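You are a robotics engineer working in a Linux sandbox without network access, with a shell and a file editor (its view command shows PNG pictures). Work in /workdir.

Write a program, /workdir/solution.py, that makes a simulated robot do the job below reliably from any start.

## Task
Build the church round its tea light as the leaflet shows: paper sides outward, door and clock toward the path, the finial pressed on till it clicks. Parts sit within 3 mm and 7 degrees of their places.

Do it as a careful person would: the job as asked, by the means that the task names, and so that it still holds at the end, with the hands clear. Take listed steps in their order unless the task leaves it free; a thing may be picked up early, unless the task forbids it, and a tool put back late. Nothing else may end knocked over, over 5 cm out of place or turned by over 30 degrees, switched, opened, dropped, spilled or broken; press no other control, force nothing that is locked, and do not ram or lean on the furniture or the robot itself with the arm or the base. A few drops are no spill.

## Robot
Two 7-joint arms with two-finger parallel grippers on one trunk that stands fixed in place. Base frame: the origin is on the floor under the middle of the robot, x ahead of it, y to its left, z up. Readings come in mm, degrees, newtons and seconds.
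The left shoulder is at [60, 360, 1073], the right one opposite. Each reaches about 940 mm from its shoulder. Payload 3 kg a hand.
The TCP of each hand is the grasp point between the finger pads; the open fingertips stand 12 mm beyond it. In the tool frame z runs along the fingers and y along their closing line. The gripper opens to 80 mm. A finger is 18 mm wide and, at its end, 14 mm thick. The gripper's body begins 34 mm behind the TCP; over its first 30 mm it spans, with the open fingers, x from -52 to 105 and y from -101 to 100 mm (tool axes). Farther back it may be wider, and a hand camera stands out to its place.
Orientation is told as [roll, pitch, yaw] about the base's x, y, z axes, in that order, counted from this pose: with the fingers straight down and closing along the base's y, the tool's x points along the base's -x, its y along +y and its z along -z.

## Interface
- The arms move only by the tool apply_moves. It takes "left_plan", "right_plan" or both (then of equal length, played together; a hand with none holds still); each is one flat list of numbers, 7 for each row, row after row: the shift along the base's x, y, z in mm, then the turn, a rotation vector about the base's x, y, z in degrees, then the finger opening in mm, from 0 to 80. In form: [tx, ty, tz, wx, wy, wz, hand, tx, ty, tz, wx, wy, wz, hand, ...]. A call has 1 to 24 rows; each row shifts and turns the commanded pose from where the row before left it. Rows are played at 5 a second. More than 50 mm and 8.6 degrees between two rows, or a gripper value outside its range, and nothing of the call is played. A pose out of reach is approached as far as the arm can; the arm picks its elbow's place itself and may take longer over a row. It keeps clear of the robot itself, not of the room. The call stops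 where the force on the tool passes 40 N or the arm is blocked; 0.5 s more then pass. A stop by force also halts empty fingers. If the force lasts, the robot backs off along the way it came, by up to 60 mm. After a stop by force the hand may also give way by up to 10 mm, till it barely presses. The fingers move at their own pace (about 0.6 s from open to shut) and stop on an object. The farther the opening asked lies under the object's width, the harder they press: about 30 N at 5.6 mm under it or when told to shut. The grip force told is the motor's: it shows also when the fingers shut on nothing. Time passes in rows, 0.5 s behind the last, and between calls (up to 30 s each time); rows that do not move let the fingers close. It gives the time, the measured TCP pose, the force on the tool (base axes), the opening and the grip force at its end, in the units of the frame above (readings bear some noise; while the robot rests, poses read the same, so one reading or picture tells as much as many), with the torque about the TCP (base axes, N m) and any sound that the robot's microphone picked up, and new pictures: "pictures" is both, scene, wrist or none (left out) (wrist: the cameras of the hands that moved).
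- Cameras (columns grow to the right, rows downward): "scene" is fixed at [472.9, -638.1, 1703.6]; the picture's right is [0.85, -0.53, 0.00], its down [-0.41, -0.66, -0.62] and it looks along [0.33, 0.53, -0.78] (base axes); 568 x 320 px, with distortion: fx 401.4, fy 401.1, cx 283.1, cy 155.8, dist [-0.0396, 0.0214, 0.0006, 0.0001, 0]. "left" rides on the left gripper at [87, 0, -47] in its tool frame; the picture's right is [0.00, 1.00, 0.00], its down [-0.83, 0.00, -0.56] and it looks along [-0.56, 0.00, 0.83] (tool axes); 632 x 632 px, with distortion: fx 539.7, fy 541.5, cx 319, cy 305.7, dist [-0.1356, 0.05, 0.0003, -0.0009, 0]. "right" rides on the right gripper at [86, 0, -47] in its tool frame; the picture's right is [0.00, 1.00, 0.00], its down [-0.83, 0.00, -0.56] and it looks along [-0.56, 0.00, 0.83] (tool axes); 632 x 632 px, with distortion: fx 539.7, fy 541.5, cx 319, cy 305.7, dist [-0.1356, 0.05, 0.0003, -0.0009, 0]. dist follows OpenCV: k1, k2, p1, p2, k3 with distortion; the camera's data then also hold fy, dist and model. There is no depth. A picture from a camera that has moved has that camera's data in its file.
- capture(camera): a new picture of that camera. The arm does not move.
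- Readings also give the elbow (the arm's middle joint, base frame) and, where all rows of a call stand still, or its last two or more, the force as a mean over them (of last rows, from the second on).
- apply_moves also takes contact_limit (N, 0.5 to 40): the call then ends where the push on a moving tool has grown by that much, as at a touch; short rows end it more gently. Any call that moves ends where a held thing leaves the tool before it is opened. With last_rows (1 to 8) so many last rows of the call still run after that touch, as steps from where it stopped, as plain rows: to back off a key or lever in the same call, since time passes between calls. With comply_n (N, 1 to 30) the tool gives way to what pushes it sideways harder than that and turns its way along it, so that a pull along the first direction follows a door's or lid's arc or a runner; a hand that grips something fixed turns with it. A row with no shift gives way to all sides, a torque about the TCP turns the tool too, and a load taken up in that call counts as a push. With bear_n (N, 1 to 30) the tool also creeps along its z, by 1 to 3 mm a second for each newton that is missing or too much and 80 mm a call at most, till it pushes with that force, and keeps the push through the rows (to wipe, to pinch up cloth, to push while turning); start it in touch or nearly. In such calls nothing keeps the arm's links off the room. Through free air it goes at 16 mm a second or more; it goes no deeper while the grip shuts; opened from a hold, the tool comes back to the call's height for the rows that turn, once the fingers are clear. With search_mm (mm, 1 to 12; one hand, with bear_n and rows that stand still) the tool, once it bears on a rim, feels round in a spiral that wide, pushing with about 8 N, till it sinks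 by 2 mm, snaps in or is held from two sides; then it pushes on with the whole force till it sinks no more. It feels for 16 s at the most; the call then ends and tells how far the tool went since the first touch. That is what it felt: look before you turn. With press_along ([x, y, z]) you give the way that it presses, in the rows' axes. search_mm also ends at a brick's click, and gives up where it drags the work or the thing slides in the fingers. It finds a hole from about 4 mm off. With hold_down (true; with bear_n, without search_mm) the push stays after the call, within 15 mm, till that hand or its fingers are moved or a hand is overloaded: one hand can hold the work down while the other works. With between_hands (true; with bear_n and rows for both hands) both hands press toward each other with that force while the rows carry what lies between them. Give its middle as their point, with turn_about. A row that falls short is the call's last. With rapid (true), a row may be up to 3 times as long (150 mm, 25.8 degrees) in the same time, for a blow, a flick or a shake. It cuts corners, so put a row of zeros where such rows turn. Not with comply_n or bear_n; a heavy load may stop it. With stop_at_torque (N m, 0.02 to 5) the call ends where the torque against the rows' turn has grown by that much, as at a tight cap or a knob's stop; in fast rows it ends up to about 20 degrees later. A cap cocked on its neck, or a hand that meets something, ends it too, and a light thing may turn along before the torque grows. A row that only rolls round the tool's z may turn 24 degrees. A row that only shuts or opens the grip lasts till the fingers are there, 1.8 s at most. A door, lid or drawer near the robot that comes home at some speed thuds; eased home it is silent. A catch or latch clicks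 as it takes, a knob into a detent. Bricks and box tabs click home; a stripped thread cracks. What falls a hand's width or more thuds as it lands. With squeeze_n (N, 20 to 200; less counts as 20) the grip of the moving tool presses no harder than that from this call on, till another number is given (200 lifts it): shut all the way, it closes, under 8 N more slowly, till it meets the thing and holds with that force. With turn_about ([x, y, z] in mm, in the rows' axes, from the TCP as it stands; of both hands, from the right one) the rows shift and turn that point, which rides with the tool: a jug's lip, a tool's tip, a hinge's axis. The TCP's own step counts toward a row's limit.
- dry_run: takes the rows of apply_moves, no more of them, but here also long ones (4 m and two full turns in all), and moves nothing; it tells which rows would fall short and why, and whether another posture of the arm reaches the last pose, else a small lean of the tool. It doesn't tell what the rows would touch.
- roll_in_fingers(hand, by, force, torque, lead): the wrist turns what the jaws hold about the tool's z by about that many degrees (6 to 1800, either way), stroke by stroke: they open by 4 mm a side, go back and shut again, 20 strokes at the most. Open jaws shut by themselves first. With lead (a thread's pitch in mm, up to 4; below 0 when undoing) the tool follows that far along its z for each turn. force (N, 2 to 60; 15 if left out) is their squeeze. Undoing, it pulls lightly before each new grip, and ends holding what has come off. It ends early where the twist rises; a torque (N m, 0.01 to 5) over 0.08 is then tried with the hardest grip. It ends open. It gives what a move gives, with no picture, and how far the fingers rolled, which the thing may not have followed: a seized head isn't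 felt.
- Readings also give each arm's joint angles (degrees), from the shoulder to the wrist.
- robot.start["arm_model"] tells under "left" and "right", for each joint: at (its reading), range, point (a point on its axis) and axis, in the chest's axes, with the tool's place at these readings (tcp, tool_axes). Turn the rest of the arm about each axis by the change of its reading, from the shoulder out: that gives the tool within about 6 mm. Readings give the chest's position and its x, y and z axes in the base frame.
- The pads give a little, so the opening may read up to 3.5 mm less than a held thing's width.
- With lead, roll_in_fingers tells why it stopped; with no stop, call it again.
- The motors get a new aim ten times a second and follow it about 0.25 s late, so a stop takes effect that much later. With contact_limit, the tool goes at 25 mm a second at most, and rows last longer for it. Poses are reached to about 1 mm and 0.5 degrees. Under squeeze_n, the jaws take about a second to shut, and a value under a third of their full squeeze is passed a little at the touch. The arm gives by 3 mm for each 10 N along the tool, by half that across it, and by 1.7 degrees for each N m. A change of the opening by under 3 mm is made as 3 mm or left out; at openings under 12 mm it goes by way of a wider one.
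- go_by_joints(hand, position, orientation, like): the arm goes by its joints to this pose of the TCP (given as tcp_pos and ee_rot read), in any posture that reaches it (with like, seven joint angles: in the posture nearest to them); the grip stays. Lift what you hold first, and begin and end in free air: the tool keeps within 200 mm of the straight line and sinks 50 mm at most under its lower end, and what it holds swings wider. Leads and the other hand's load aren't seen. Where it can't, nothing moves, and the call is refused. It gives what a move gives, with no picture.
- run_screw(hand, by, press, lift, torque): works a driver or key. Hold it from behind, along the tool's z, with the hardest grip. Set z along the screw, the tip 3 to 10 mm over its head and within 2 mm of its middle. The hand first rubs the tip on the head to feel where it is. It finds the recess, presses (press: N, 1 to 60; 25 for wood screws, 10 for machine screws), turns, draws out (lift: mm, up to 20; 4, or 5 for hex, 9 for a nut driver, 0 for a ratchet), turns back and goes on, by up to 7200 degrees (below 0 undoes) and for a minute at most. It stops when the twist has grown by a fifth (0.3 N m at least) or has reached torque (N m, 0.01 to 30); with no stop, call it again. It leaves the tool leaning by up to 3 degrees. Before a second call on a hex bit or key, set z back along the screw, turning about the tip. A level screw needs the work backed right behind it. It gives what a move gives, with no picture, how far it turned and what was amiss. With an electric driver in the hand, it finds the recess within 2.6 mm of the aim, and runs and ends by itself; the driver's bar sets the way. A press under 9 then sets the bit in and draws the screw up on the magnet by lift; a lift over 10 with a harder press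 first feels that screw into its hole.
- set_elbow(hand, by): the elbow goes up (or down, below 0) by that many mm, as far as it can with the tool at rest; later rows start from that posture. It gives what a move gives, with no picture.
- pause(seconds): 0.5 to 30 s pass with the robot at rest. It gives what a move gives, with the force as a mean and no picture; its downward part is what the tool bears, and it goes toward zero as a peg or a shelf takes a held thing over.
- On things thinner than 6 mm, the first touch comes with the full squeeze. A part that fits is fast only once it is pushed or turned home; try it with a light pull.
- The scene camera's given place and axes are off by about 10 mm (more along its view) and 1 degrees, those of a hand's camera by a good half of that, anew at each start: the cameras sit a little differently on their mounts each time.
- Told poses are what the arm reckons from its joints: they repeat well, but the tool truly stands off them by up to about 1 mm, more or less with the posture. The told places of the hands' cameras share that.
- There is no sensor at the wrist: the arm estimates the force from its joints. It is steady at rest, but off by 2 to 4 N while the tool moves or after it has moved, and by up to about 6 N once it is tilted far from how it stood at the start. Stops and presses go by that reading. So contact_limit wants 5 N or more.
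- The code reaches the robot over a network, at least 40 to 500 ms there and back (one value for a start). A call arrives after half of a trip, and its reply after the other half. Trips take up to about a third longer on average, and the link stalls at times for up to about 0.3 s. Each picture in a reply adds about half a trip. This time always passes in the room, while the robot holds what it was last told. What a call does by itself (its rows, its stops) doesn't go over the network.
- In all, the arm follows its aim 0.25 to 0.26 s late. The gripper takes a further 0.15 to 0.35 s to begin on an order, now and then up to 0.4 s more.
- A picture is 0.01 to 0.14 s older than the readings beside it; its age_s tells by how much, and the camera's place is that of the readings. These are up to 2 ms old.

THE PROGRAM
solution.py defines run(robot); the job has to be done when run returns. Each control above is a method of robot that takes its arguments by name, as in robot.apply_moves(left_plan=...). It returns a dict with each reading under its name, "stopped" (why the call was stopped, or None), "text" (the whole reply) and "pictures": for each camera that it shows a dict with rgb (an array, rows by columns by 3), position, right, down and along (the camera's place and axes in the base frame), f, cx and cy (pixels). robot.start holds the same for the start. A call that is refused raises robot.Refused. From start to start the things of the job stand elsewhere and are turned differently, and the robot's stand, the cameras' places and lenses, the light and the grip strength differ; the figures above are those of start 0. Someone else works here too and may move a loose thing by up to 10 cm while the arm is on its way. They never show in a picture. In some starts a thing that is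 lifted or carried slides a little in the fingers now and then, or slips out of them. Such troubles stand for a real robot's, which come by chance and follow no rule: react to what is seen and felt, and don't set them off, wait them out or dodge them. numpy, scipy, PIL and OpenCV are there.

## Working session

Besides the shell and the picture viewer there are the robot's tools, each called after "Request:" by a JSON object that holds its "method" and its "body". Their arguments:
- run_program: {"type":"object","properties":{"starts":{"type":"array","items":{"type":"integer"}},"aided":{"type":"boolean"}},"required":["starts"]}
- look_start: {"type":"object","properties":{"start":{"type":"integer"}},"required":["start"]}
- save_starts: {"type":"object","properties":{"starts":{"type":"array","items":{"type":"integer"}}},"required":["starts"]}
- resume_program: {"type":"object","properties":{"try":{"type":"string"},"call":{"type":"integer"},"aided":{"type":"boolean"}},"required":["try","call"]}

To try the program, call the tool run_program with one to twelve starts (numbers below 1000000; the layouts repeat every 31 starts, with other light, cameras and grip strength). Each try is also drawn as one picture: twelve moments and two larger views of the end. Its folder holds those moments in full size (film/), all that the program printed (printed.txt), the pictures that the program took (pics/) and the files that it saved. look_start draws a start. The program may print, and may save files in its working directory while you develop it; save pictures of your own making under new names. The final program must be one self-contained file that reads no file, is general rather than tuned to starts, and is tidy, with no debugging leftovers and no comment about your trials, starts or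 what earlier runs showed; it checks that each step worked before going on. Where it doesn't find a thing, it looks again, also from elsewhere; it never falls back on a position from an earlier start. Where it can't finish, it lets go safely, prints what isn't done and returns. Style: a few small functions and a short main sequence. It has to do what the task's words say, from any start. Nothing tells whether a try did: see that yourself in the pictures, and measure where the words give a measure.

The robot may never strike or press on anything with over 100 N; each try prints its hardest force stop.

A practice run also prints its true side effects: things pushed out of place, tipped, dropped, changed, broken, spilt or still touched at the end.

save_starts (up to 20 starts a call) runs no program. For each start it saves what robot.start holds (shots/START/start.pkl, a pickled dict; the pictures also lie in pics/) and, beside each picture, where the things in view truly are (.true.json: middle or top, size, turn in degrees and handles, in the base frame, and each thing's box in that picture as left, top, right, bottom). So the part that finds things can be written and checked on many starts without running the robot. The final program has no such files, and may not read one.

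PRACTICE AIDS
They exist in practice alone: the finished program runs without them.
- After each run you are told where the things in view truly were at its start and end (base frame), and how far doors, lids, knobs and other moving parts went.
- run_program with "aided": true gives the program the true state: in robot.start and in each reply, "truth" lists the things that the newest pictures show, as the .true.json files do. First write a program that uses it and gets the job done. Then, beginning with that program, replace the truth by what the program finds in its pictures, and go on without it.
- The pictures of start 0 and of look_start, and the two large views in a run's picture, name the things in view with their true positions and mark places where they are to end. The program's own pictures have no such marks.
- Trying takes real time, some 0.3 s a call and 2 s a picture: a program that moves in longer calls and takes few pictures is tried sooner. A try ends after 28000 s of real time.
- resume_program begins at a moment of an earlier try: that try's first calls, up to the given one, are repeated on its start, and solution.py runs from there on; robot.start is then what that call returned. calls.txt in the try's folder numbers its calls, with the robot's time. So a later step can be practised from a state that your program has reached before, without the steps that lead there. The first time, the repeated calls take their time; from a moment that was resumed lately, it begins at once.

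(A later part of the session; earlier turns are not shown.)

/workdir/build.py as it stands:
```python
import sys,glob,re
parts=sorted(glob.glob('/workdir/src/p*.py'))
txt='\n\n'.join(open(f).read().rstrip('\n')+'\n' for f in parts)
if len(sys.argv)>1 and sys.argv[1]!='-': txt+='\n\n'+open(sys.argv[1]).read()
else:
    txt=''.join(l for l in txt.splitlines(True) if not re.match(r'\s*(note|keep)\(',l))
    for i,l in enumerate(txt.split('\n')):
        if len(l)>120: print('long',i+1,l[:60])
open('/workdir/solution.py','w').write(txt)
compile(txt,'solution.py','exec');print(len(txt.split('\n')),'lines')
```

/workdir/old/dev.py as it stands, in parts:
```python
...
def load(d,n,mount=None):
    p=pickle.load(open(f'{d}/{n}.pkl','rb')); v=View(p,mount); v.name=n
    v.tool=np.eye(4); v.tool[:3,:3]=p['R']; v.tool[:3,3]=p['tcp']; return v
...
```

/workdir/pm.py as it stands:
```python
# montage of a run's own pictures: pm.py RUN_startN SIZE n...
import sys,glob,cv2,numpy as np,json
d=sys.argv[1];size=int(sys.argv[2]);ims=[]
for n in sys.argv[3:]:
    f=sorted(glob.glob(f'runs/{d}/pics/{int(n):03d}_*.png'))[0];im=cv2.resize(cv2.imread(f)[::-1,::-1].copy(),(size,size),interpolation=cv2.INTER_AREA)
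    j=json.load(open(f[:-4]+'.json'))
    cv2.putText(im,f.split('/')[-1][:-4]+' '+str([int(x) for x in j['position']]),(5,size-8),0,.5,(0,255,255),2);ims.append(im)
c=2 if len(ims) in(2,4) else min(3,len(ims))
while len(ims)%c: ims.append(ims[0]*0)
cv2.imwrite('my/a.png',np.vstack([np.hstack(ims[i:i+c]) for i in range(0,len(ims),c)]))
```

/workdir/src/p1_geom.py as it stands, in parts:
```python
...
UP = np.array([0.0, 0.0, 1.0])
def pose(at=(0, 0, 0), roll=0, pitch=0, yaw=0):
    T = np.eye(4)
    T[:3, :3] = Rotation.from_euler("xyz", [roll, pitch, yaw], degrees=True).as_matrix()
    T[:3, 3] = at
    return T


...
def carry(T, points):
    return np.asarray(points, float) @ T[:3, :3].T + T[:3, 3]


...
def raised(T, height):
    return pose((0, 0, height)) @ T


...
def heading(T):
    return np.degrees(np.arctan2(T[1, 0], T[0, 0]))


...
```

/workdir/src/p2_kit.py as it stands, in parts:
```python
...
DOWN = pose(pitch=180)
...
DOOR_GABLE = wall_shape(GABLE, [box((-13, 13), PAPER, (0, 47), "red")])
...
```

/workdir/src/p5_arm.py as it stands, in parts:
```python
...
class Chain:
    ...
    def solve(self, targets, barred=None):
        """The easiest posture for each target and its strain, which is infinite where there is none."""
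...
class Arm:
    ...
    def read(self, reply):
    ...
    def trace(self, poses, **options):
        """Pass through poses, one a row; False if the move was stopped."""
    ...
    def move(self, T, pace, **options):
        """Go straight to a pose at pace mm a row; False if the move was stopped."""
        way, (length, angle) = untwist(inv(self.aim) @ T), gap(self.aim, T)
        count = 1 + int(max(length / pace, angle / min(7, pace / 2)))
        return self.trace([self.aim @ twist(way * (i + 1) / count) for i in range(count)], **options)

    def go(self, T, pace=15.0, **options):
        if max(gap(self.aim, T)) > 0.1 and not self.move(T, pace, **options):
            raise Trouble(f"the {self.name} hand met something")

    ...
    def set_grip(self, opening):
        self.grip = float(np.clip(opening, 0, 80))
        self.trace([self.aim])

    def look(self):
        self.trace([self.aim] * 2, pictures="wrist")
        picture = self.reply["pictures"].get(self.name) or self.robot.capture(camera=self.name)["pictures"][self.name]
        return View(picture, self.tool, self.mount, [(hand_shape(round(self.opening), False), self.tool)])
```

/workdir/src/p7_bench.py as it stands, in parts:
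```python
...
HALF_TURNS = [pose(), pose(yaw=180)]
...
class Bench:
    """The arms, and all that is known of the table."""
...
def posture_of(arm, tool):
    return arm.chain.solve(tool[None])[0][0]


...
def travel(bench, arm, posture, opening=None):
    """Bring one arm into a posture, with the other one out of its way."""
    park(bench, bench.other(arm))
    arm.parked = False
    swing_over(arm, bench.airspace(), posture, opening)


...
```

View /workdir/my/a.png

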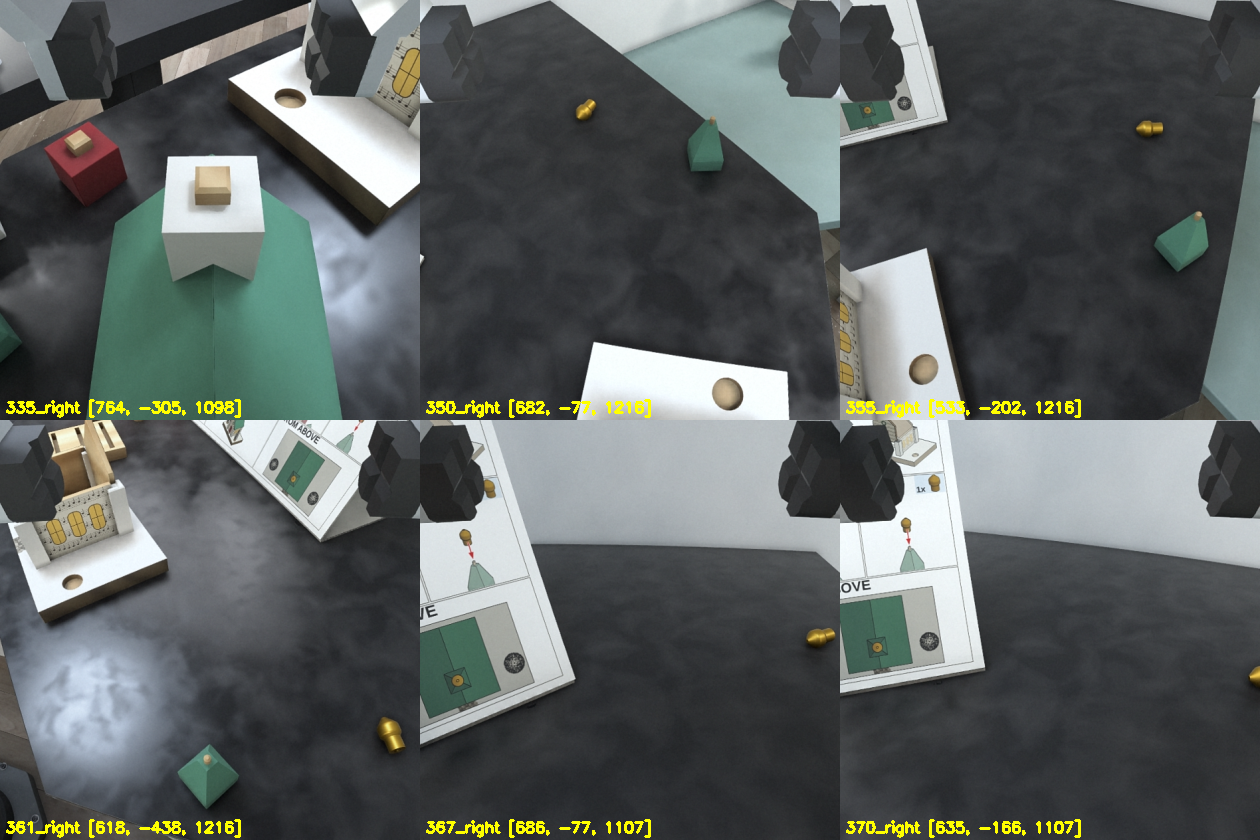

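```bash
cd /workdir && sed -n 295,325p runs/045_start254/calls.txt | tr '\n' ';'; cat runs/045_start254/pics/335_right.json | head -c 600; echo; python3 - <<'EOF'
import cv2,numpy as np
a=cv2.imread('/workdir/runs/045_start254/film/06_567s.png');b=cv2.imread('/workdir/runs/045_start254/film/07_820s.png');print(a.shape)
cv2.imwrite('/workdir/my/a.png',np.hstack([a,b]))
EOF
cat dev.py; cat x_wd.py; cat mk.sh
```

```text
295 560.2 s apply_moves;296 562.5 s apply_moves;297 563.5 s apply_moves;298 565.3 s apply_moves;299 567.4 s apply_moves;300 569.1 s apply_moves;301 570.5 s apply_moves;302 571.8 s apply_moves;303 573.8 s apply_moves;304 576.4 s go_by_joints;305 578.6 s go_by_joints;306 580.8 s go_by_joints;307 583.0 s go_by_joints;308 584.1 s apply_moves;309 585.5 s apply_moves;310 587.4 s go_by_joints;311 589.0 s go_by_joints;312 589.9 s go_by_joints;313 590.9 s apply_moves;314 592.3 s apply_moves;315 594.6 s go_by_joints;316 596.6 s go_by_joints;317 597.4 s go_by_joints;318 598.5 s apply_moves;319 615.7 s apply_moves;320 618.0 s go_by_joints;321 619.9 s go_by_joints;322 621.8 s go_by_joints;323 622.6 s go_by_joints;324 623.7 s apply_moves;325 625.1 s apply_moves;{"position": [764.5, -305.5, 1098.2], "right": [-0.5933, -0.805, -0.002], "down": [-0.6672, 0.4902, 0.5609], "along": [-0.4505, 0.3341, -0.8279], "f": 539.7, "cx": 319.0, "cy": 305.7, "fy": 541.5, "dist": [-0.1356, 0.05, 0.0003, -0.0009, 0], "model": "radial", "age_s": 0.028}
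(400, 640, 3)
import pickle,glob,json,sys,time
import numpy as np, cv2
for f in sorted(glob.glob('/workdir/src/p*.py')): exec(open(f).read(),globals())
np.set_printoptions(precision=2,suppress=True,linewidth=180)
LOG=[]
def note(*a,**k): LOG.append((a[:2],k))
def keep(*a,**k): pass
class R: pass
NAME={'battery tea light':'tea light','church roof':'roof','snowy tree':'tree','church base':'base'}
def tpose(t):
    if t['name']=='finial' and t['tilt']>20: return pose(list(t['centre'][:2])+[919],pitch=t['tilt'],yaw=t['yaw'])@pose((0,0,-15))
    T=pose(list(t['centre'][:2])+[t['foot_top_z'][0]],yaw=t['yaw'])
    return T@pose((0,-96,0)) if t['name']=='leaflet' else T
def truth_of(s):
    out=[]
    for f in glob.glob(f'/workdir/shots/{s%31}/pics/*.true.json'):
        d=json.load(open(f));d=d if isinstance(d,list) else d['things']
        out+=[t for t in d if 'size' in t and 'yaw' in t and not any(o['name']==t['name'] and o['centre']==t['centre'] for o in out)]
    return out
def blank(s):
    r=R();r.start=pickle.load(open(f'/workdir/shots/{s%31}/start.pkl','rb'));b=Bench(r)
    for a in b.arms: a.calibrated=not(s%31==19 and a.name=='left')
    return b
def layout(s):
    b=blank(s)
    for t in sorted(truth_of(s),key=lambda t:t["name"]!="wall holder"):
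        if t['name']=='leaflet': b.things.append(Thing('leaflet',LEAFLET));b.things[-1].T=tpose(t);continue
        for th in b.things:
            if th.T is None and th.name.endswith(NAME.get(t['name'],t['name'])): b.shift(th,tpose(t));th.on=b.holder if th.flat else None;break
    b.table=910.;b.places=[p.T[:3,3] for p in b.parts if p.T is not None]
    return b
def restore(s,k):
    b=blank(s)
    for t,(n,T) in zip(b.things,k['things']):
        if T is not None: b.shift(t,T)
    b.table=b.base.T[2,3]
    for t in b.parts:
        if t.T is not None: t.on=b.base if gap(t.T,b.base.T@t.seat)[0]<8 else b.holder if t.flat else None
    return b
def kview(k,fingers=True):
    return View(k['pic'],k['vtool'],k['mount'],[(hand_shape(round(k['opening']),False),k['tool'])] if fingers else [])
def draw(v,items,zoom=1,crop=None,half=None):
    im=cv2.resize(np.ascontiguousarray(v.rgb[:,:,::-1]),None,fx=zoom,fy=zoom,interpolation=cv2.INTER_CUBIC)
    for sh,T in items:
        for p in v.edges(sh,T)[1]: cv2.circle(im,tuple(np.round(((p+.5)*zoom-.5)*16).astype(int)),12 if zoom>1.5 else 8,(255,0,255),-1,cv2.LINE_AA,4)
    if crop is not None:
        c=v.project(np.array([crop],float))[0]*zoom;im=cv2.getRectSubPix(im,(2*half,2*half),(round(c[0])+.5,round(c[1])+.5))
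    return np.ascontiguousarray(im[::-1,::-1])
def sheet(ims,out='my/a.png',cols=3):
    ims=list(ims)
    while len(ims)%cols: ims.append(ims[0]*0)
    cv2.imwrite(out,np.vstack([np.hstack(ims[i:i+cols]) for i in range(0,len(ims),cols)]))
def run(robot):
    rng=np.random.default_rng(seed_of(robot));t0=time.process_time();LIMIT[0]=t0+700;bench=Bench(Dropper(robot))
    try:
        survey(bench);parts=bench.parts
        for k in rng.choice(4,3,replace=False): DROPS[parts[1+k].name]=[rng.uniform(110,420)]
        for p in parts[5:]: p.done=True
        bench.clicked=True
        plain=globals()['rummage'];count=[0]
        def limited(*a):
            count[0]+=1
            if not any('centre' in t and 'tilt' in t and t['centre'][2]<500 and abs(t['size'][1]-6)<1 for t in LAST.get('truth',[])) and count[0]<9:
                r=plain(*a)
                if r[0]>.8: count[0]=0
                return r
            count[0]=0;raise Trouble('harness gives up',weight=10)
        globals()['rummage']=limited
        while undone(bench) and any(DROPS.values()):
            part=undone(bench)[0];later=[p for p in parts[:5] if not p.done and p is not part];count[0]=0
            for p in later: p.done=True
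            try: build(bench)
            except Trouble as e:
                print('Not done',e);part.done=True
                if any(a.load for a in bench.arms): break
                for p in bench.things: p.lost=False
            DROPS.pop(part.name,0)
            for p in later: p.done=False
    except Exception: print('CRASH',traceback.format_exc()[-500:])
    print('cpu',round(time.process_time()-t0))
    pickle.dump(KEPT,open('kept.pkl','wb'))
cd /workdir; cat x_log.py x_inj.py $1 > /tmp/x.py && python3 build.py /tmp/x.py
```

View /workdir/runs/045_start261/film.png

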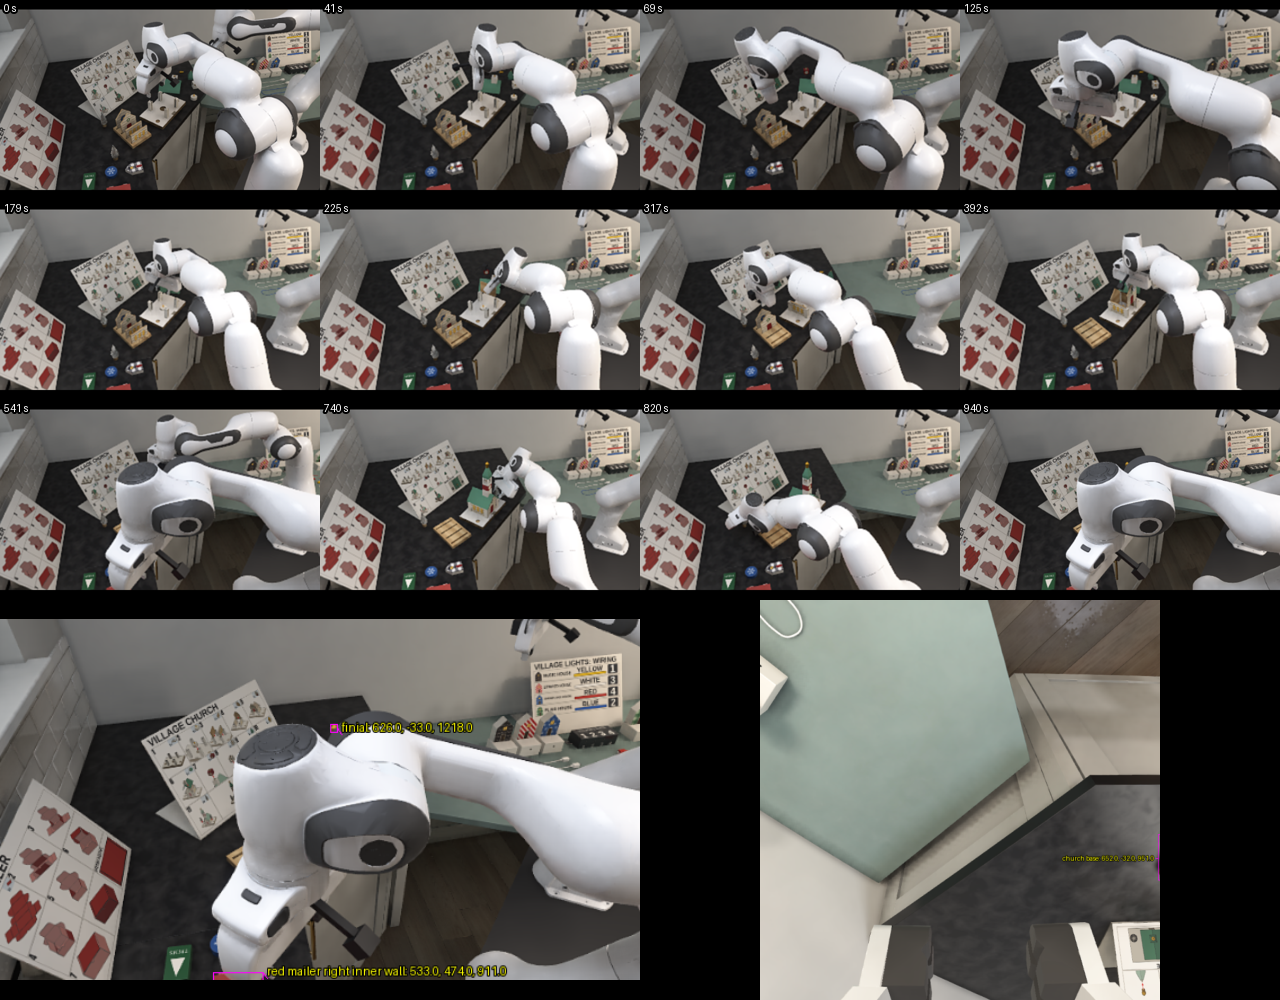

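```bash
cd /workdir && python3 pm.py 045_start261 420 579 592 608 625 640 647 663 668 672; cp my/a.png my/b.png;  python3 pm.py 045_start260 420 254 267 273 277 283 289 306 312 317
```

```text
(no output)
```

View /workdir/my/b.png

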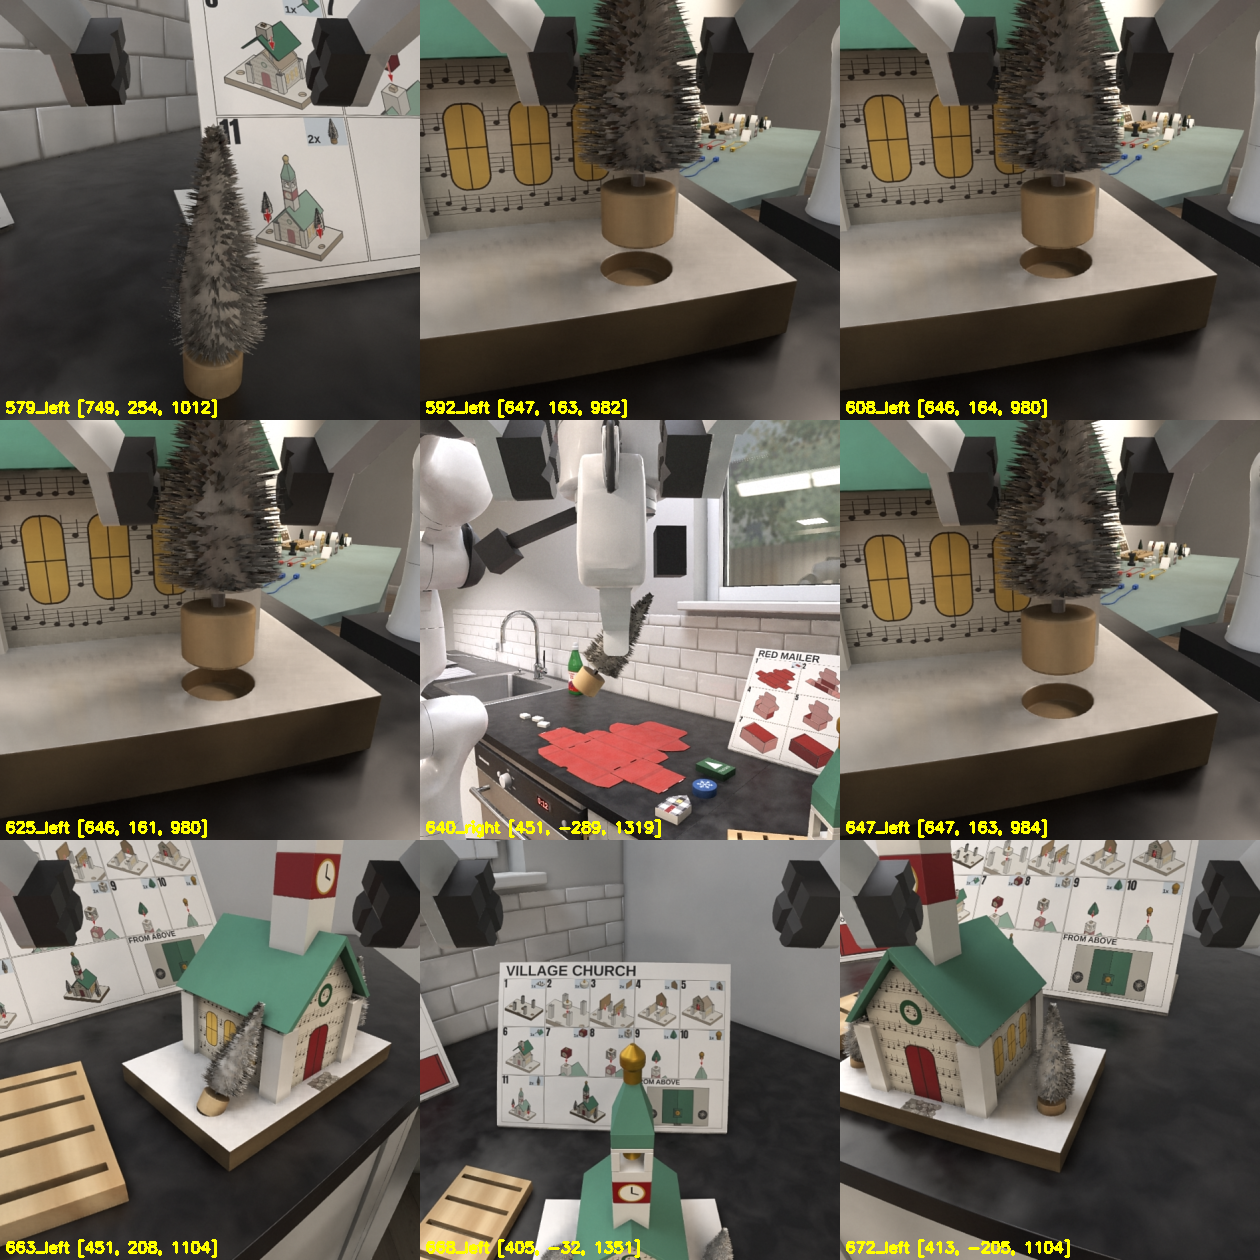

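View /workdir/my/a.png

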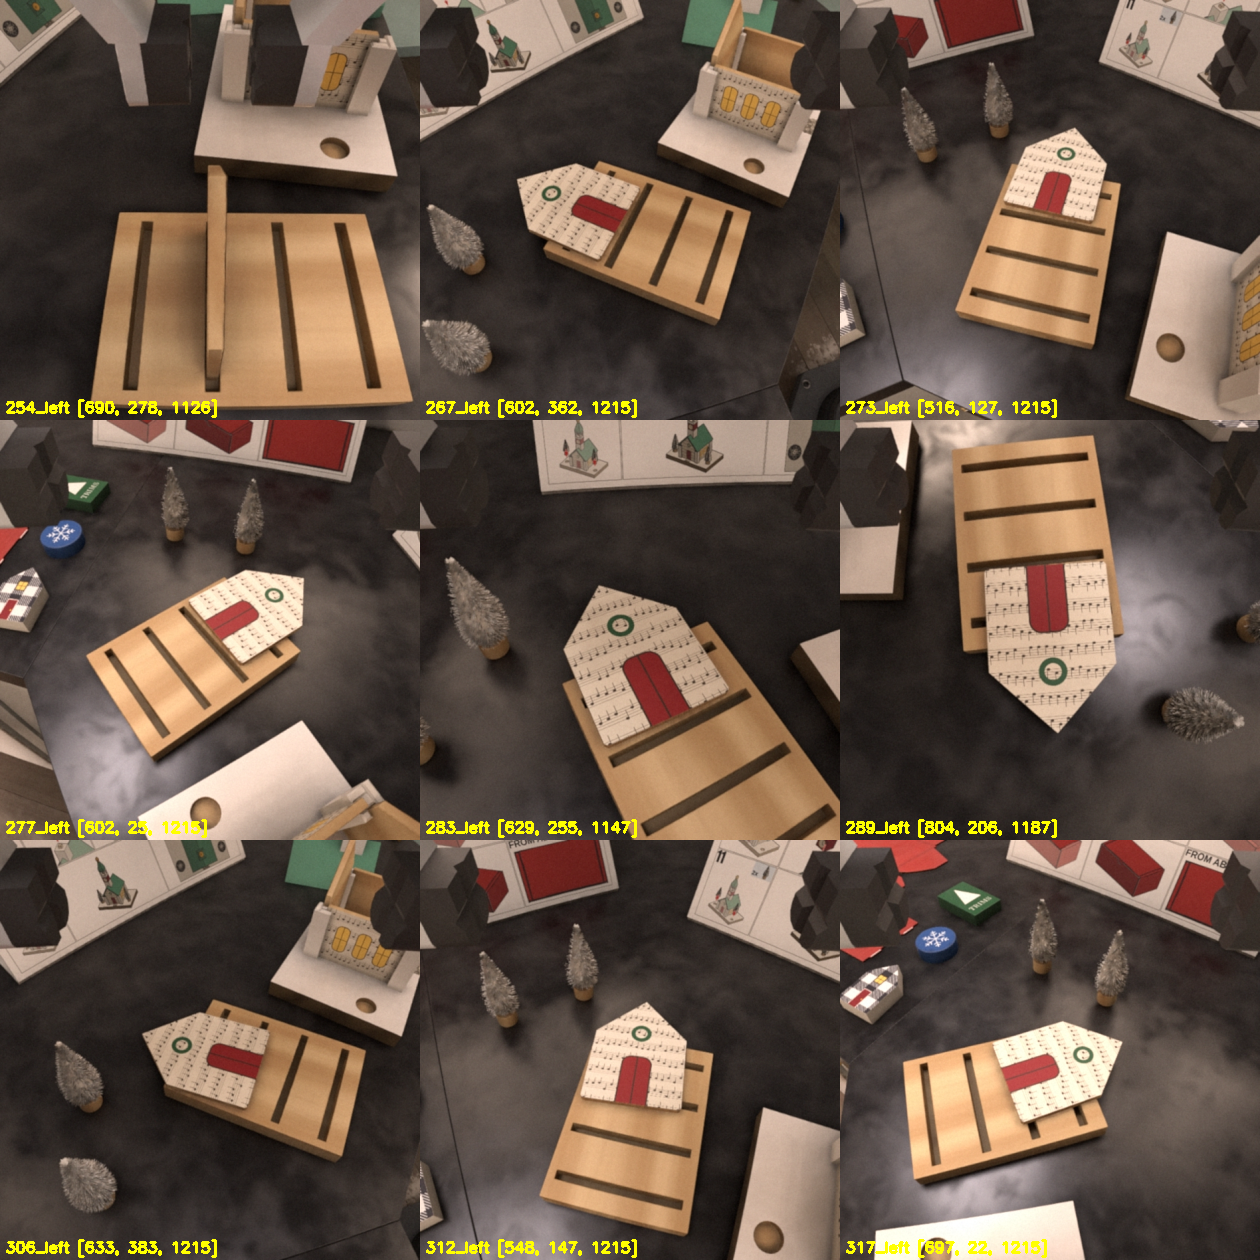

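```bash
cd /workdir && python3 pm.py 045_start260 320 329 353 379 393 420 435 458 473 627 641 665 673; python3 - <<'EOF'
import cv2,numpy as np
a=cv2.imread('/workdir/my/a.png');h=320
t=[a[i*h:(i+1)*h,j*h:(j+1)*h] for i in range(4) for j in range(3)]
cv2.imwrite('/workdir/my/a.png',np.vstack([np.hstack(t[i:i+4]) for i in (0,4,8)]))
EOF
sed -n 215,262p runs/045_start260/calls.txt | sed 's/apply_moves/a/;s/go_by_joints/j/' | tr '\n' ';'; cat x_inj.py; cat t17.py
```

```text
215 425.6 s j;216 428.1 s j;217 429.4 s a;218 431.9 s a;219 434.4 s a;220 435.7 s a;221 437.3 s a;222 439.6 s a;223 441.9 s a;224 443.2 s a;225 444.9 s a;226 447.8 s a;227 450.6 s j;228 452.5 s j;229 453.8 s a;230 455.6 s a;231 458.2 s j;232 460.4 s j;233 461.5 s j;234 462.8 s a;235 464.6 s a;236 467.1 s j;237 468.2 s j;238 469.5 s a;239 500.8 s a;240 503.4 s j;241 505.6 s j;242 506.7 s j;243 508.0 s a;244 509.8 s a;245 512.5 s j;246 514.8 s j;247 517.1 s j;248 518.2 s j;249 519.5 s a;250 544.3 s a;251 547.1 s j;252 548.4 s j;253 551.5 s a;254 555.0 s a;255 557.8 s a;256 558.9 s a;257 560.8 s a;258 562.3 s a;259 563.8 s a;260 565.6 s a;261 567.5 s a;262 569.1 s j;# drop injector: lets go of the load after a given path length
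class Dropper(Logged):
    def __init__(s,r):
        super().__init__(r);s.left=None;s.pos={h:np.array(r.start[h+'_tcp_pos']) for h in('left','right')};s.rot={h:r.start[h+'_ee_rot'] for h in s.pos};s.hand=None;s.gripv=0
    def got(s,r):
        for h in s.pos: s.pos[h]=np.array(r[h+'_tcp_pos']);s.rot[h]=r[h+'_ee_rot']
        s.last=r
        if 'left the tool' in str(r['stopped']): s.left=None
        return r
    def drop(s,h,rows):
        rows=np.array(rows,float).reshape(-1,7);cum=np.cumsum(np.linalg.norm(rows[:,:3],axis=1));i=int(np.searchsorted(cum,s.left))
        i0=max(0,i-1);rows=rows[:i+2];rows[i0:,6]=min(80,s.last[h+'_opening']+7);s.left=None
        for k in range(0,len(rows),24): r=Logged.__getattr__(s,'apply_moves')(**{h+'_plan':rows[k:k+24].ravel().tolist()})
        r=dict(r);r['stopped']='the held thing left the tool';print('  INJECT at',r[h+'_tcp_pos']);return s.got(r)
    def apply_moves(s,**a):
        h='left' if 'left_plan' in a else 'right'
        if s.left is not None and h==s.hand:
            d=np.linalg.norm(np.reshape(a[h+'_plan'],(-1,7))[:,:3],axis=1).sum()
            if d>=s.left: return s.drop(h,a[h+'_plan'])
            s.left-=d
        return s.got(Logged.__getattr__(s,'apply_moves')(**a))
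    def go_by_joints(s,**a):
        h=a['hand']
        if s.left is not None and h==s.hand:
            A=pose(s.pos[h],*s.rot[h]);B=pose(a['position'],*a['orientation']);d=gap(A,B)[0]
            if d>=s.left:
                w=untwist(B@inv(A))[3:];n=int(max(d/22,np.linalg.norm(w)/7))+1
                return s.drop(h,[[*(B-A)[:3,3]/n,*w/n,0]]*n)
            s.left-=d
        return s.got(Logged.__getattr__(s,'go_by_joints')(**a))
DROPS={}
plain_go=Arm.go
def armed_go(arm,T,pace=15.0,**o):
    if arm.load and pace==10 and DROPS.get(arm.load.name) and arm.robot.left is None:
        arm.robot.left,arm.robot.hand=DROPS[arm.load.name].pop(0),arm.name;print('  WILL DROP',arm.load.name,round(arm.robot.left))
    return plain_go(arm,T,pace,**o)
Arm.go=armed_go
plain_let_go=let_go
def let_go(arm):
    arm.robot.left=None;plain_let_go(arm)
def seed_of(robot): return int(abs(np.asarray(robot.start['pictures']['scene']['rgb'],float).sum()))%100000
# Monte Carlo: plates lying flat; follow the plans to the seat
from dev import *
import collections
seed=int(sys.argv[1]);rng=np.random.default_rng(seed)
names=sys.argv[3].split(',') if len(sys.argv)>3 else ['first window wall','second window wall','blue window gable','red door gable']
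def case():
    while True:
        s=int(rng.integers(31));b=layout(s)
        if any(p.T is None for p in b.parts) or b.holder.T is None: continue
        p=b.named(names[rng.integers(len(names))])
        for q in b.parts[:b.parts.index(p)]: b.shift(q,b.base.T@q.seat);q.on=b.base;q.done=True
        turn=pose(roll=rng.choice([-90,90])) if p.flat else pose(pitch=rng.choice(p.tips))
        room=b.room(p)
        for _ in range(300):
            u=rng.uniform(0,1);at=p.middle*(1-u)+u*carry(b.base.T,p.seat[:3,3])+np.r_[rng.normal(0,80,2),0]
            loc=carry(inv(b.base.T),at)
            T=pose((at[0],at[1],910),yaw=rng.uniform(0,360))@p.laid(turn)
            pts=carry(T,skins(p.shape.solids,4))
            if loc[1]>-70 and not (room.heights(pts,0)>pts[:,2]+.5).any(): break
        else: continue
        b.shift(p,T);p.on=None
        return s,b,p
if __name__=='__main__':
    t0=time.time();stat=collections.defaultdict(collections.Counter)
    while time.time()-t0<float(sys.argv[2]):
        s,b,p=case();t=time.time();way=[];T0=p.T;res='loop'
        for step in range(5):
            plans=plan_carry(b,p)
            if not plans:
                res='noplace' if picks(b,b.room(p),p,p.T) else 'nopick';break
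            pk,pt=plans;tool=pt.end@pk.grip.pose
            way.append(f"{pk.arm.name[0]}w{pk.grip.width:.0f} {180-lean(pk.start@pk.grip.pose):.0f}>{180-lean(tool):.0f} l{lean(pt.end):.0f}")
            if pt.seated: res='ok';break
            b.shift(p,pt.end if abs(lean(pt.end)-TIPPING)>5 else pose(pt.end[:3,3]*[1,1,0]+[0,0,910]));p.on=b.holder if p.flat else None
        print(s,p.name,round(lean(T0)),carry(inv(b.base.T),carry(T0,p.shape.middle))[:2].round(),way,res,round(time.time()-t),flush=True);stat[p.name][res]+=1
    for k in sorted(stat): print(k,dict(stat[k]))
```

View /workdir/my/a.png

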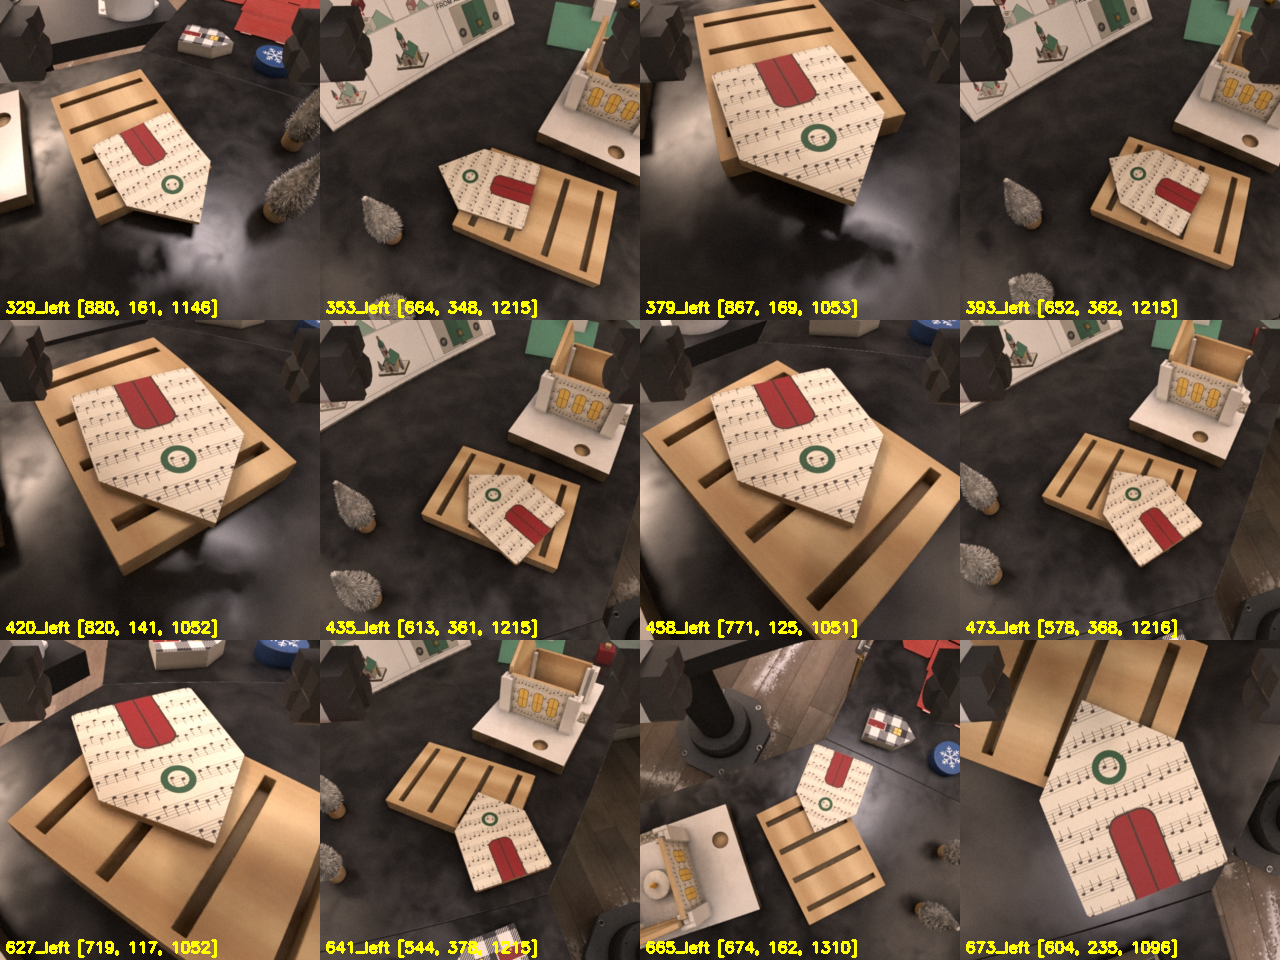

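```bash
cd /workdir && python3 - <<'EOF'
import pickle,json,numpy as np
s=pickle.load(open('/workdir/shots/12/start.pkl','rb'))
print([k for k in s])
def plain(x):
    if isinstance(x,dict): return {k:plain(v) for k,v in x.items() if k!='rgb'}
    if isinstance(x,np.ndarray): return x.tolist()
    if isinstance(x,(list,tuple)): return [plain(v) for v in x]
    return x
keep={k:plain(s[k]) for k in s if k not in('text','truth')}
open('x_res.py','w').write('START0='+repr(keep)+'''
class Resumed:
    def __init__(s,r): s.r=r;s.Refused=r.Refused;s.start=dict(START0);s.start.update({k:v for k,v in r.start.items() if k!='pictures' and v is not None})
    def __getattr__(s,k): return getattr(s.r,k)
def resumed(robot):
    r=Resumed(robot);r.start['stopped']=None;r.start['pictures']=dict(START0['pictures'])
    now=dict(r.start);r.start.update({k:v for k,v in START0.items() if k.startswith(('left_','right_'))});b=Bench(r)
    for a in b.arms: a.aim=None;a.read(now);a.grip=min(80,a.opening);a.calibrated=True;a.parked=a.tool[0,3]<400
    b.table=910.
    return b
np.set_printoptions(precision=1,suppress=True,linewidth=200)
def note(*a,**k): pass
def keep(*a,**k): pass
''')
EOF
cat > x_e1.py <<'EOF'
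def true_gable(arm):
    t=[t for t in arm.reply['truth'] if t['name']=='red door gable'][0]
    print('   gable',t['centre'],t['yaw'],t['tilt'])
    return pose(t['centre'],yaw=t['yaw'])@pose(roll=-90)@pose(-DOOR_GABLE.middle)
def run(robot):
    b=resumed(robot);arm=b.arms[1];b.base.T=pose((652,-32,910),yaw=-90)
    arm.look();T=true_gable(arm)
    def above(tool,opening):
        best=min(((arm.chain.solve(raised(tool@h,60)[None])[1][0],i) for i,h in enumerate(HALF_TURNS)))[1];tool=tool@HALF_TURNS[best]
        travel(b,arm,posture_of(arm,raised(tool,60)),opening);arm.go(raised(tool,60));arm.go(raised(tool,8),8);return tool
    def drag(T,shift,turn,opening):
        c=carry(T,(0,-3,48));tool=above(pose(c+12*UP,yaw=heading(T))@DOWN,opening);f=arm.push
        for _ in range(16):
            arm.move(raised(arm.aim,-1),2)
            if arm.push>f+4: break
        print('touch',arm.tool[:3,3],arm.push-f)
        ok=arm.move(pose(shift)@arm.aim@pose(yaw=-turn),5);print('dragged',ok,arm.tool[:3,3]-tool[:3,3],arm.reply['left_contact_force'])
        arm.go(raised(arm.aim,90));arm.look();return true_gable(arm)
    home=np.array([680,191,931.])
    for name,half,slope,sq in (('deep',38,22.5,200),('deep soft',38,22.5,20),('mid',35,22.5,20)):
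        T=drag(T,(home-carry(T,(0,0,52)))*[1,1,0],0,40)
        # contacts: on the side x=-44 and on the slope x+z=118, along a line at 22.5 degrees
        L=2*half;d=np.array([np.cos(np.radians(22.5)),np.sin(np.radians(22.5))]);z0=118+44-L*d.sum();A=np.array([-44,z0]);m=A+d*half+9*np.array([-d[1],d[0]])
        g=pose((m[0],0,m[1]),pitch=-22.5)@pose(roll=90)@pose(yaw=90)@pose((0,0,10))@DOWN
        tool=above(T@g,80);arm.go(tool,3);arm.grip=0;arm.trace([arm.aim]*8,squeeze_n=sq);print(name,'z0',z0,'opening',arm.opening,arm.reply['left_grip_force'],arm.tool[:3,3]-tool[:3,3])
        arm.go(raised(arm.aim,25),5);arm.look();print('  lifted',arm.opening);true_gable(arm)
        arm.move(raised(arm.aim,-24),5);arm.set_grip(80);arm.go(raised(arm.aim,110));arm.look();T=true_gable(arm)
    T=drag(T,(0,0,0),30,40)
EOF
cat x_res.py x_e1.py > /tmp/x.py && python3 build.py /tmp/x.py
```

```text
['stopped', 'text', 't', 'left_tcp_pos', 'left_ee_rot', 'left_contact_force', 'left_moment', 'left_opening', 'left_grip_force', 'left_joint angles', 'left_elbow', 'right_tcp_pos', 'right_ee_rot', 'right_contact_force', 'right_moment', 'right_opening', 'right_grip_force', 'right_joint angles', 'right_elbow', 'chest position', 'chest axes', 'pictures', 'arm_model']
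2032 lines
```

Request:
{"method": "resume_program", "body": {"try": "045_start260", "call": 249, "aided": true}}

```text
start 260: the program ran to its end; ended at 762 s after 139 calls; force stops 0; side effects: none; picture: runs/046_start260/film.png
truly, at the start (base frame, mm): church base middle [652.0, -32.0, 951.0], turned -90.0 degrees; battery tea light middle [836.0, -348.0, 928.0], turned -127.0 degrees; window wall middle [618.0, 184.0, 949.0], turned -83.0 degrees; window wall middle [659.0, 189.0, 949.0], turned -83.0 degrees; red door gable middle [701.0, 194.0, 975.0], turned -83.0 degrees; blue window gable middle [743.0, 199.0, 975.0], turned -83.0 degrees; church roof middle [757.0, -226.0, 955.0], turned -76.0 degrees; clock block middle [608.0, -292.0, 929.0], turned -79.0 degrees; belfry middle [765.0, -455.0, 934.0], turned 13.0 degrees; spire middle [555.0, -206.0, 941.0], turned -157.0 degrees; snowy tree middle [812.0, 301.0, 957.0], turned -31.0 degrees; snowy tree middle [748.0, 364.0, 957.0], turned 126.0 degrees; finial middle [687.0, -424.0, 919.0], turned -41.0 degrees; wall holder middle [680.0, 191.0, 919.0], turned -83.0 degrees; house ornament middle [552.0, 354.0, 919.0], turned -40.0 degrees; glitter tin middle [620.0, 422.0, 919.0], turned -45.0 degrees
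truly, at the end (base frame, mm): church base middle [652.0, -32.0, 951.0], turned -90.0 degrees; battery tea light middle [652.0, -32.0, 941.0], turned -83.0 degrees; window wall middle [652.0, -80.0, 963.0], turned 0.0 degrees; window wall middle [652.0, 16.0, 963.0], turned -180.0 degrees; red door gable middle [629.0, 159.0, 931.0], turned -48.0 degrees; blue window gable middle [704.0, -32.0, 989.0], turned 90.0 degrees; church roof middle [757.0, -226.0, 955.0], turned -76.0 degrees; clock block middle [608.0, -292.0, 929.0], turned -79.0 degrees; belfry middle [765.0, -455.0, 934.0], turned 13.0 degrees; spire middle [555.0, -206.0, 941.0], turned -157.0 degrees; snowy tree middle [812.0, 301.0, 957.0], turned -31.0 degrees; snowy tree middle [748.0, 364.0, 957.0], turned 126.0 degrees; finial middle [687.0, -424.0, 919.0], turned -41.0 degrees; wall holder middle [678.0, 191.0, 919.0], turned -83.0 degrees; house ornament middle [552.0, 354.0, 919.0], turned -40.0 degrees; glitter tin middle [620.0, 422.0, 919.0], turned -45.0 degrees
truly, parts that move: red mailer right inner wall turns from 90 (shut) to 0 (open) degrees: 0 at the start, 0 to 0 on the way, 0 at the end
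   gable [766.0, 206.0, 931.0] -85.0 90
touch [754.9 205.2 945.8] 5.199999999999999
dragged True [-77.3 -13.   -0.2] [3.8, 0.3, 5.9]
   gable [730.0, 198.0, 931.0] -86.0 90
deep z0 62.701214669395384 opening 0.0 20.4 [-0.1 -0.1  0. ]
  lifted 0.0
   gable [692.0, 185.0, 931.0] -69.0 90
   gable [692.0, 185.0, 931.0] -69.0 90
touch [681.5 181.3 945.9] 4.199999999999999
dragged True [-5.8  7.2  0. ] [2.6, -2.5, 3.8]
   gable [691.0, 187.0, 931.0] -69.0 90
deep soft z0 62.701214669395384 opening 0.0 17.8 [ 0.6 -0.1 -0.1]
  lifted 0.0
   gable [654.0, 172.0, 931.0] -59.0 90
   gable [654.0, 172.0, 931.0] -59.0 90
touch [644.9 166.4 945.8] 4.8999999999999995
dragged True [31.7 22.4 -0.2] [-2.6, -2.6, 6.6]
   gable [659.0, 174.0, 931.0] -59.0 90
mid z0 70.54059245865363 opening 0.0 13.2 [-0.   0.5 -0.2]
  lifted 0.0
   gable [629.0, 158.0, 931.0] -51.0 90
   gable [629.0, 158.0, 931.0] -51.0 90
touch [620.3 151.3 945.8] 5.8999999999999995
dragged True [-0.3  0.4 -0.2] [1.3, 0.7, 4.6]
   gable [629.0, 159.0, 931.0] -48.0 90
```

```bash
cd /workdir && cp -r src bak/src_045 && python3 build.py x_log.py && grep -n "keep(\|note(" src/*.py | cut -c1-170
```

```text
2055 lines
src/p4_find.py:81:    note("painted", "", scores=scores)
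src/p5_arm.py:174:            note("refused", self.name, at=self.joints.round(), to=joints.round())
src/p7_bench.py:248:                note("base", "base", [view], BASE, T, [], share=merit)
src/p7_bench.py:261:        note("leaflet", "", merit=merit, at=T[:2, 3], facing=T[:2, 1] @ unit(away), parts=likeness(views, LEAFLET, T, bench.standing()))
src/p7_bench.py:272:    note("cal", "base", [view], BASE, T, [], share=share)
src/p7_bench.py:281:    note("tips", "tips", [view], shape, T, [], share=share)
src/p7_bench.py:297:    note("mount", arm.name, x=result.x, worst=abs(result.fun[:-7]).max())
src/p7_bench.py:331:        note("identify", thing.name, scores=scores)
src/p7_bench.py:362:    note("seek", thing.name, share=found[0][0] if found else 0, rest=[m for m, _ in found[1:2]])
src/p7_bench.py:407:                note("gone" if part.lost else "stock", part.name, who=part.name, n=len(near), shown=shown, merit=merit, lost=bool(part.lost))
src/p7_bench.py:420:        note("rummage", part.name, views[:1], part.shape, T, others, share=merit)
src/p7_bench.py:425:            note("closer", part.name, views[-1:], part.shape, T, others, share=merit, lean=lean(T), at=T[:3, 3])
src/p7_bench.py:467:    note("measure", thing.name, views, shape, T, others, share=share, paint=paint, step=gap(thing.T, T))
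src/p7_bench.py:475:        note("tree", thing.name, views, TREE, T, [], share=share, step=gap(thing.T, T))
src/p8_carry.py:111:                note("plan", thing.name, arm=pick_plan.arm.name[0].upper() if thing.cramped else pick_plan.arm.name[0], cost=cost, tilt=round(180 - le
src/p8_carry.py:127:        note("replan", thing.name, cost=cost.min(initial=np.inf), tip=str(tip))
src/p8_carry.py:151:    note("hold", arm.load.name, [view], shape, T, fingers, share=share, step=untwist(inv(arm.tool) @ T @ pivot)[[0, 2, 4]])
src/p8_carry.py:184:    keep("shown", arm, view, bench)
src/p8_carry.py:230:    note("push", thing.name, arm=arm.name, shift=shift, tilt=180 - lean(tool))
src/p8_carry.py:252:    keep("pick", arm, views[-1], bench, thing)
src/p8_carry.py:262:    note("grip", thing.name, opening=arm.opening)
src/p8_carry.py:276:        note("down", "", short=short, push=arm.push, stop=bool(arm.reply["stopped"]))
src/p8_carry.py:293:            note("mouth", "", tries=_, push=arm.push - free)
src/p8_carry.py:297:    note("rim", "", deep=tool[2, 3] + depth - arm.tool[2, 3], push=arm.push - free)
src/p8_carry.py:308:        keep("hover", arm, view, bench)
src/p8_carry.py:329:        note("press", "", over=arm.tool[2, 3] - floor, push=arm.push, clicks=arm.clicks)
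src/p8_carry.py:355:    keep("placed", arm, view, bench, thing)
src/p9_main.py:60:            note("TROUBLE", part.name, why=str(trouble))
src/p9_main.py:105:        note("CRASH", "", why=repr(trouble))
```

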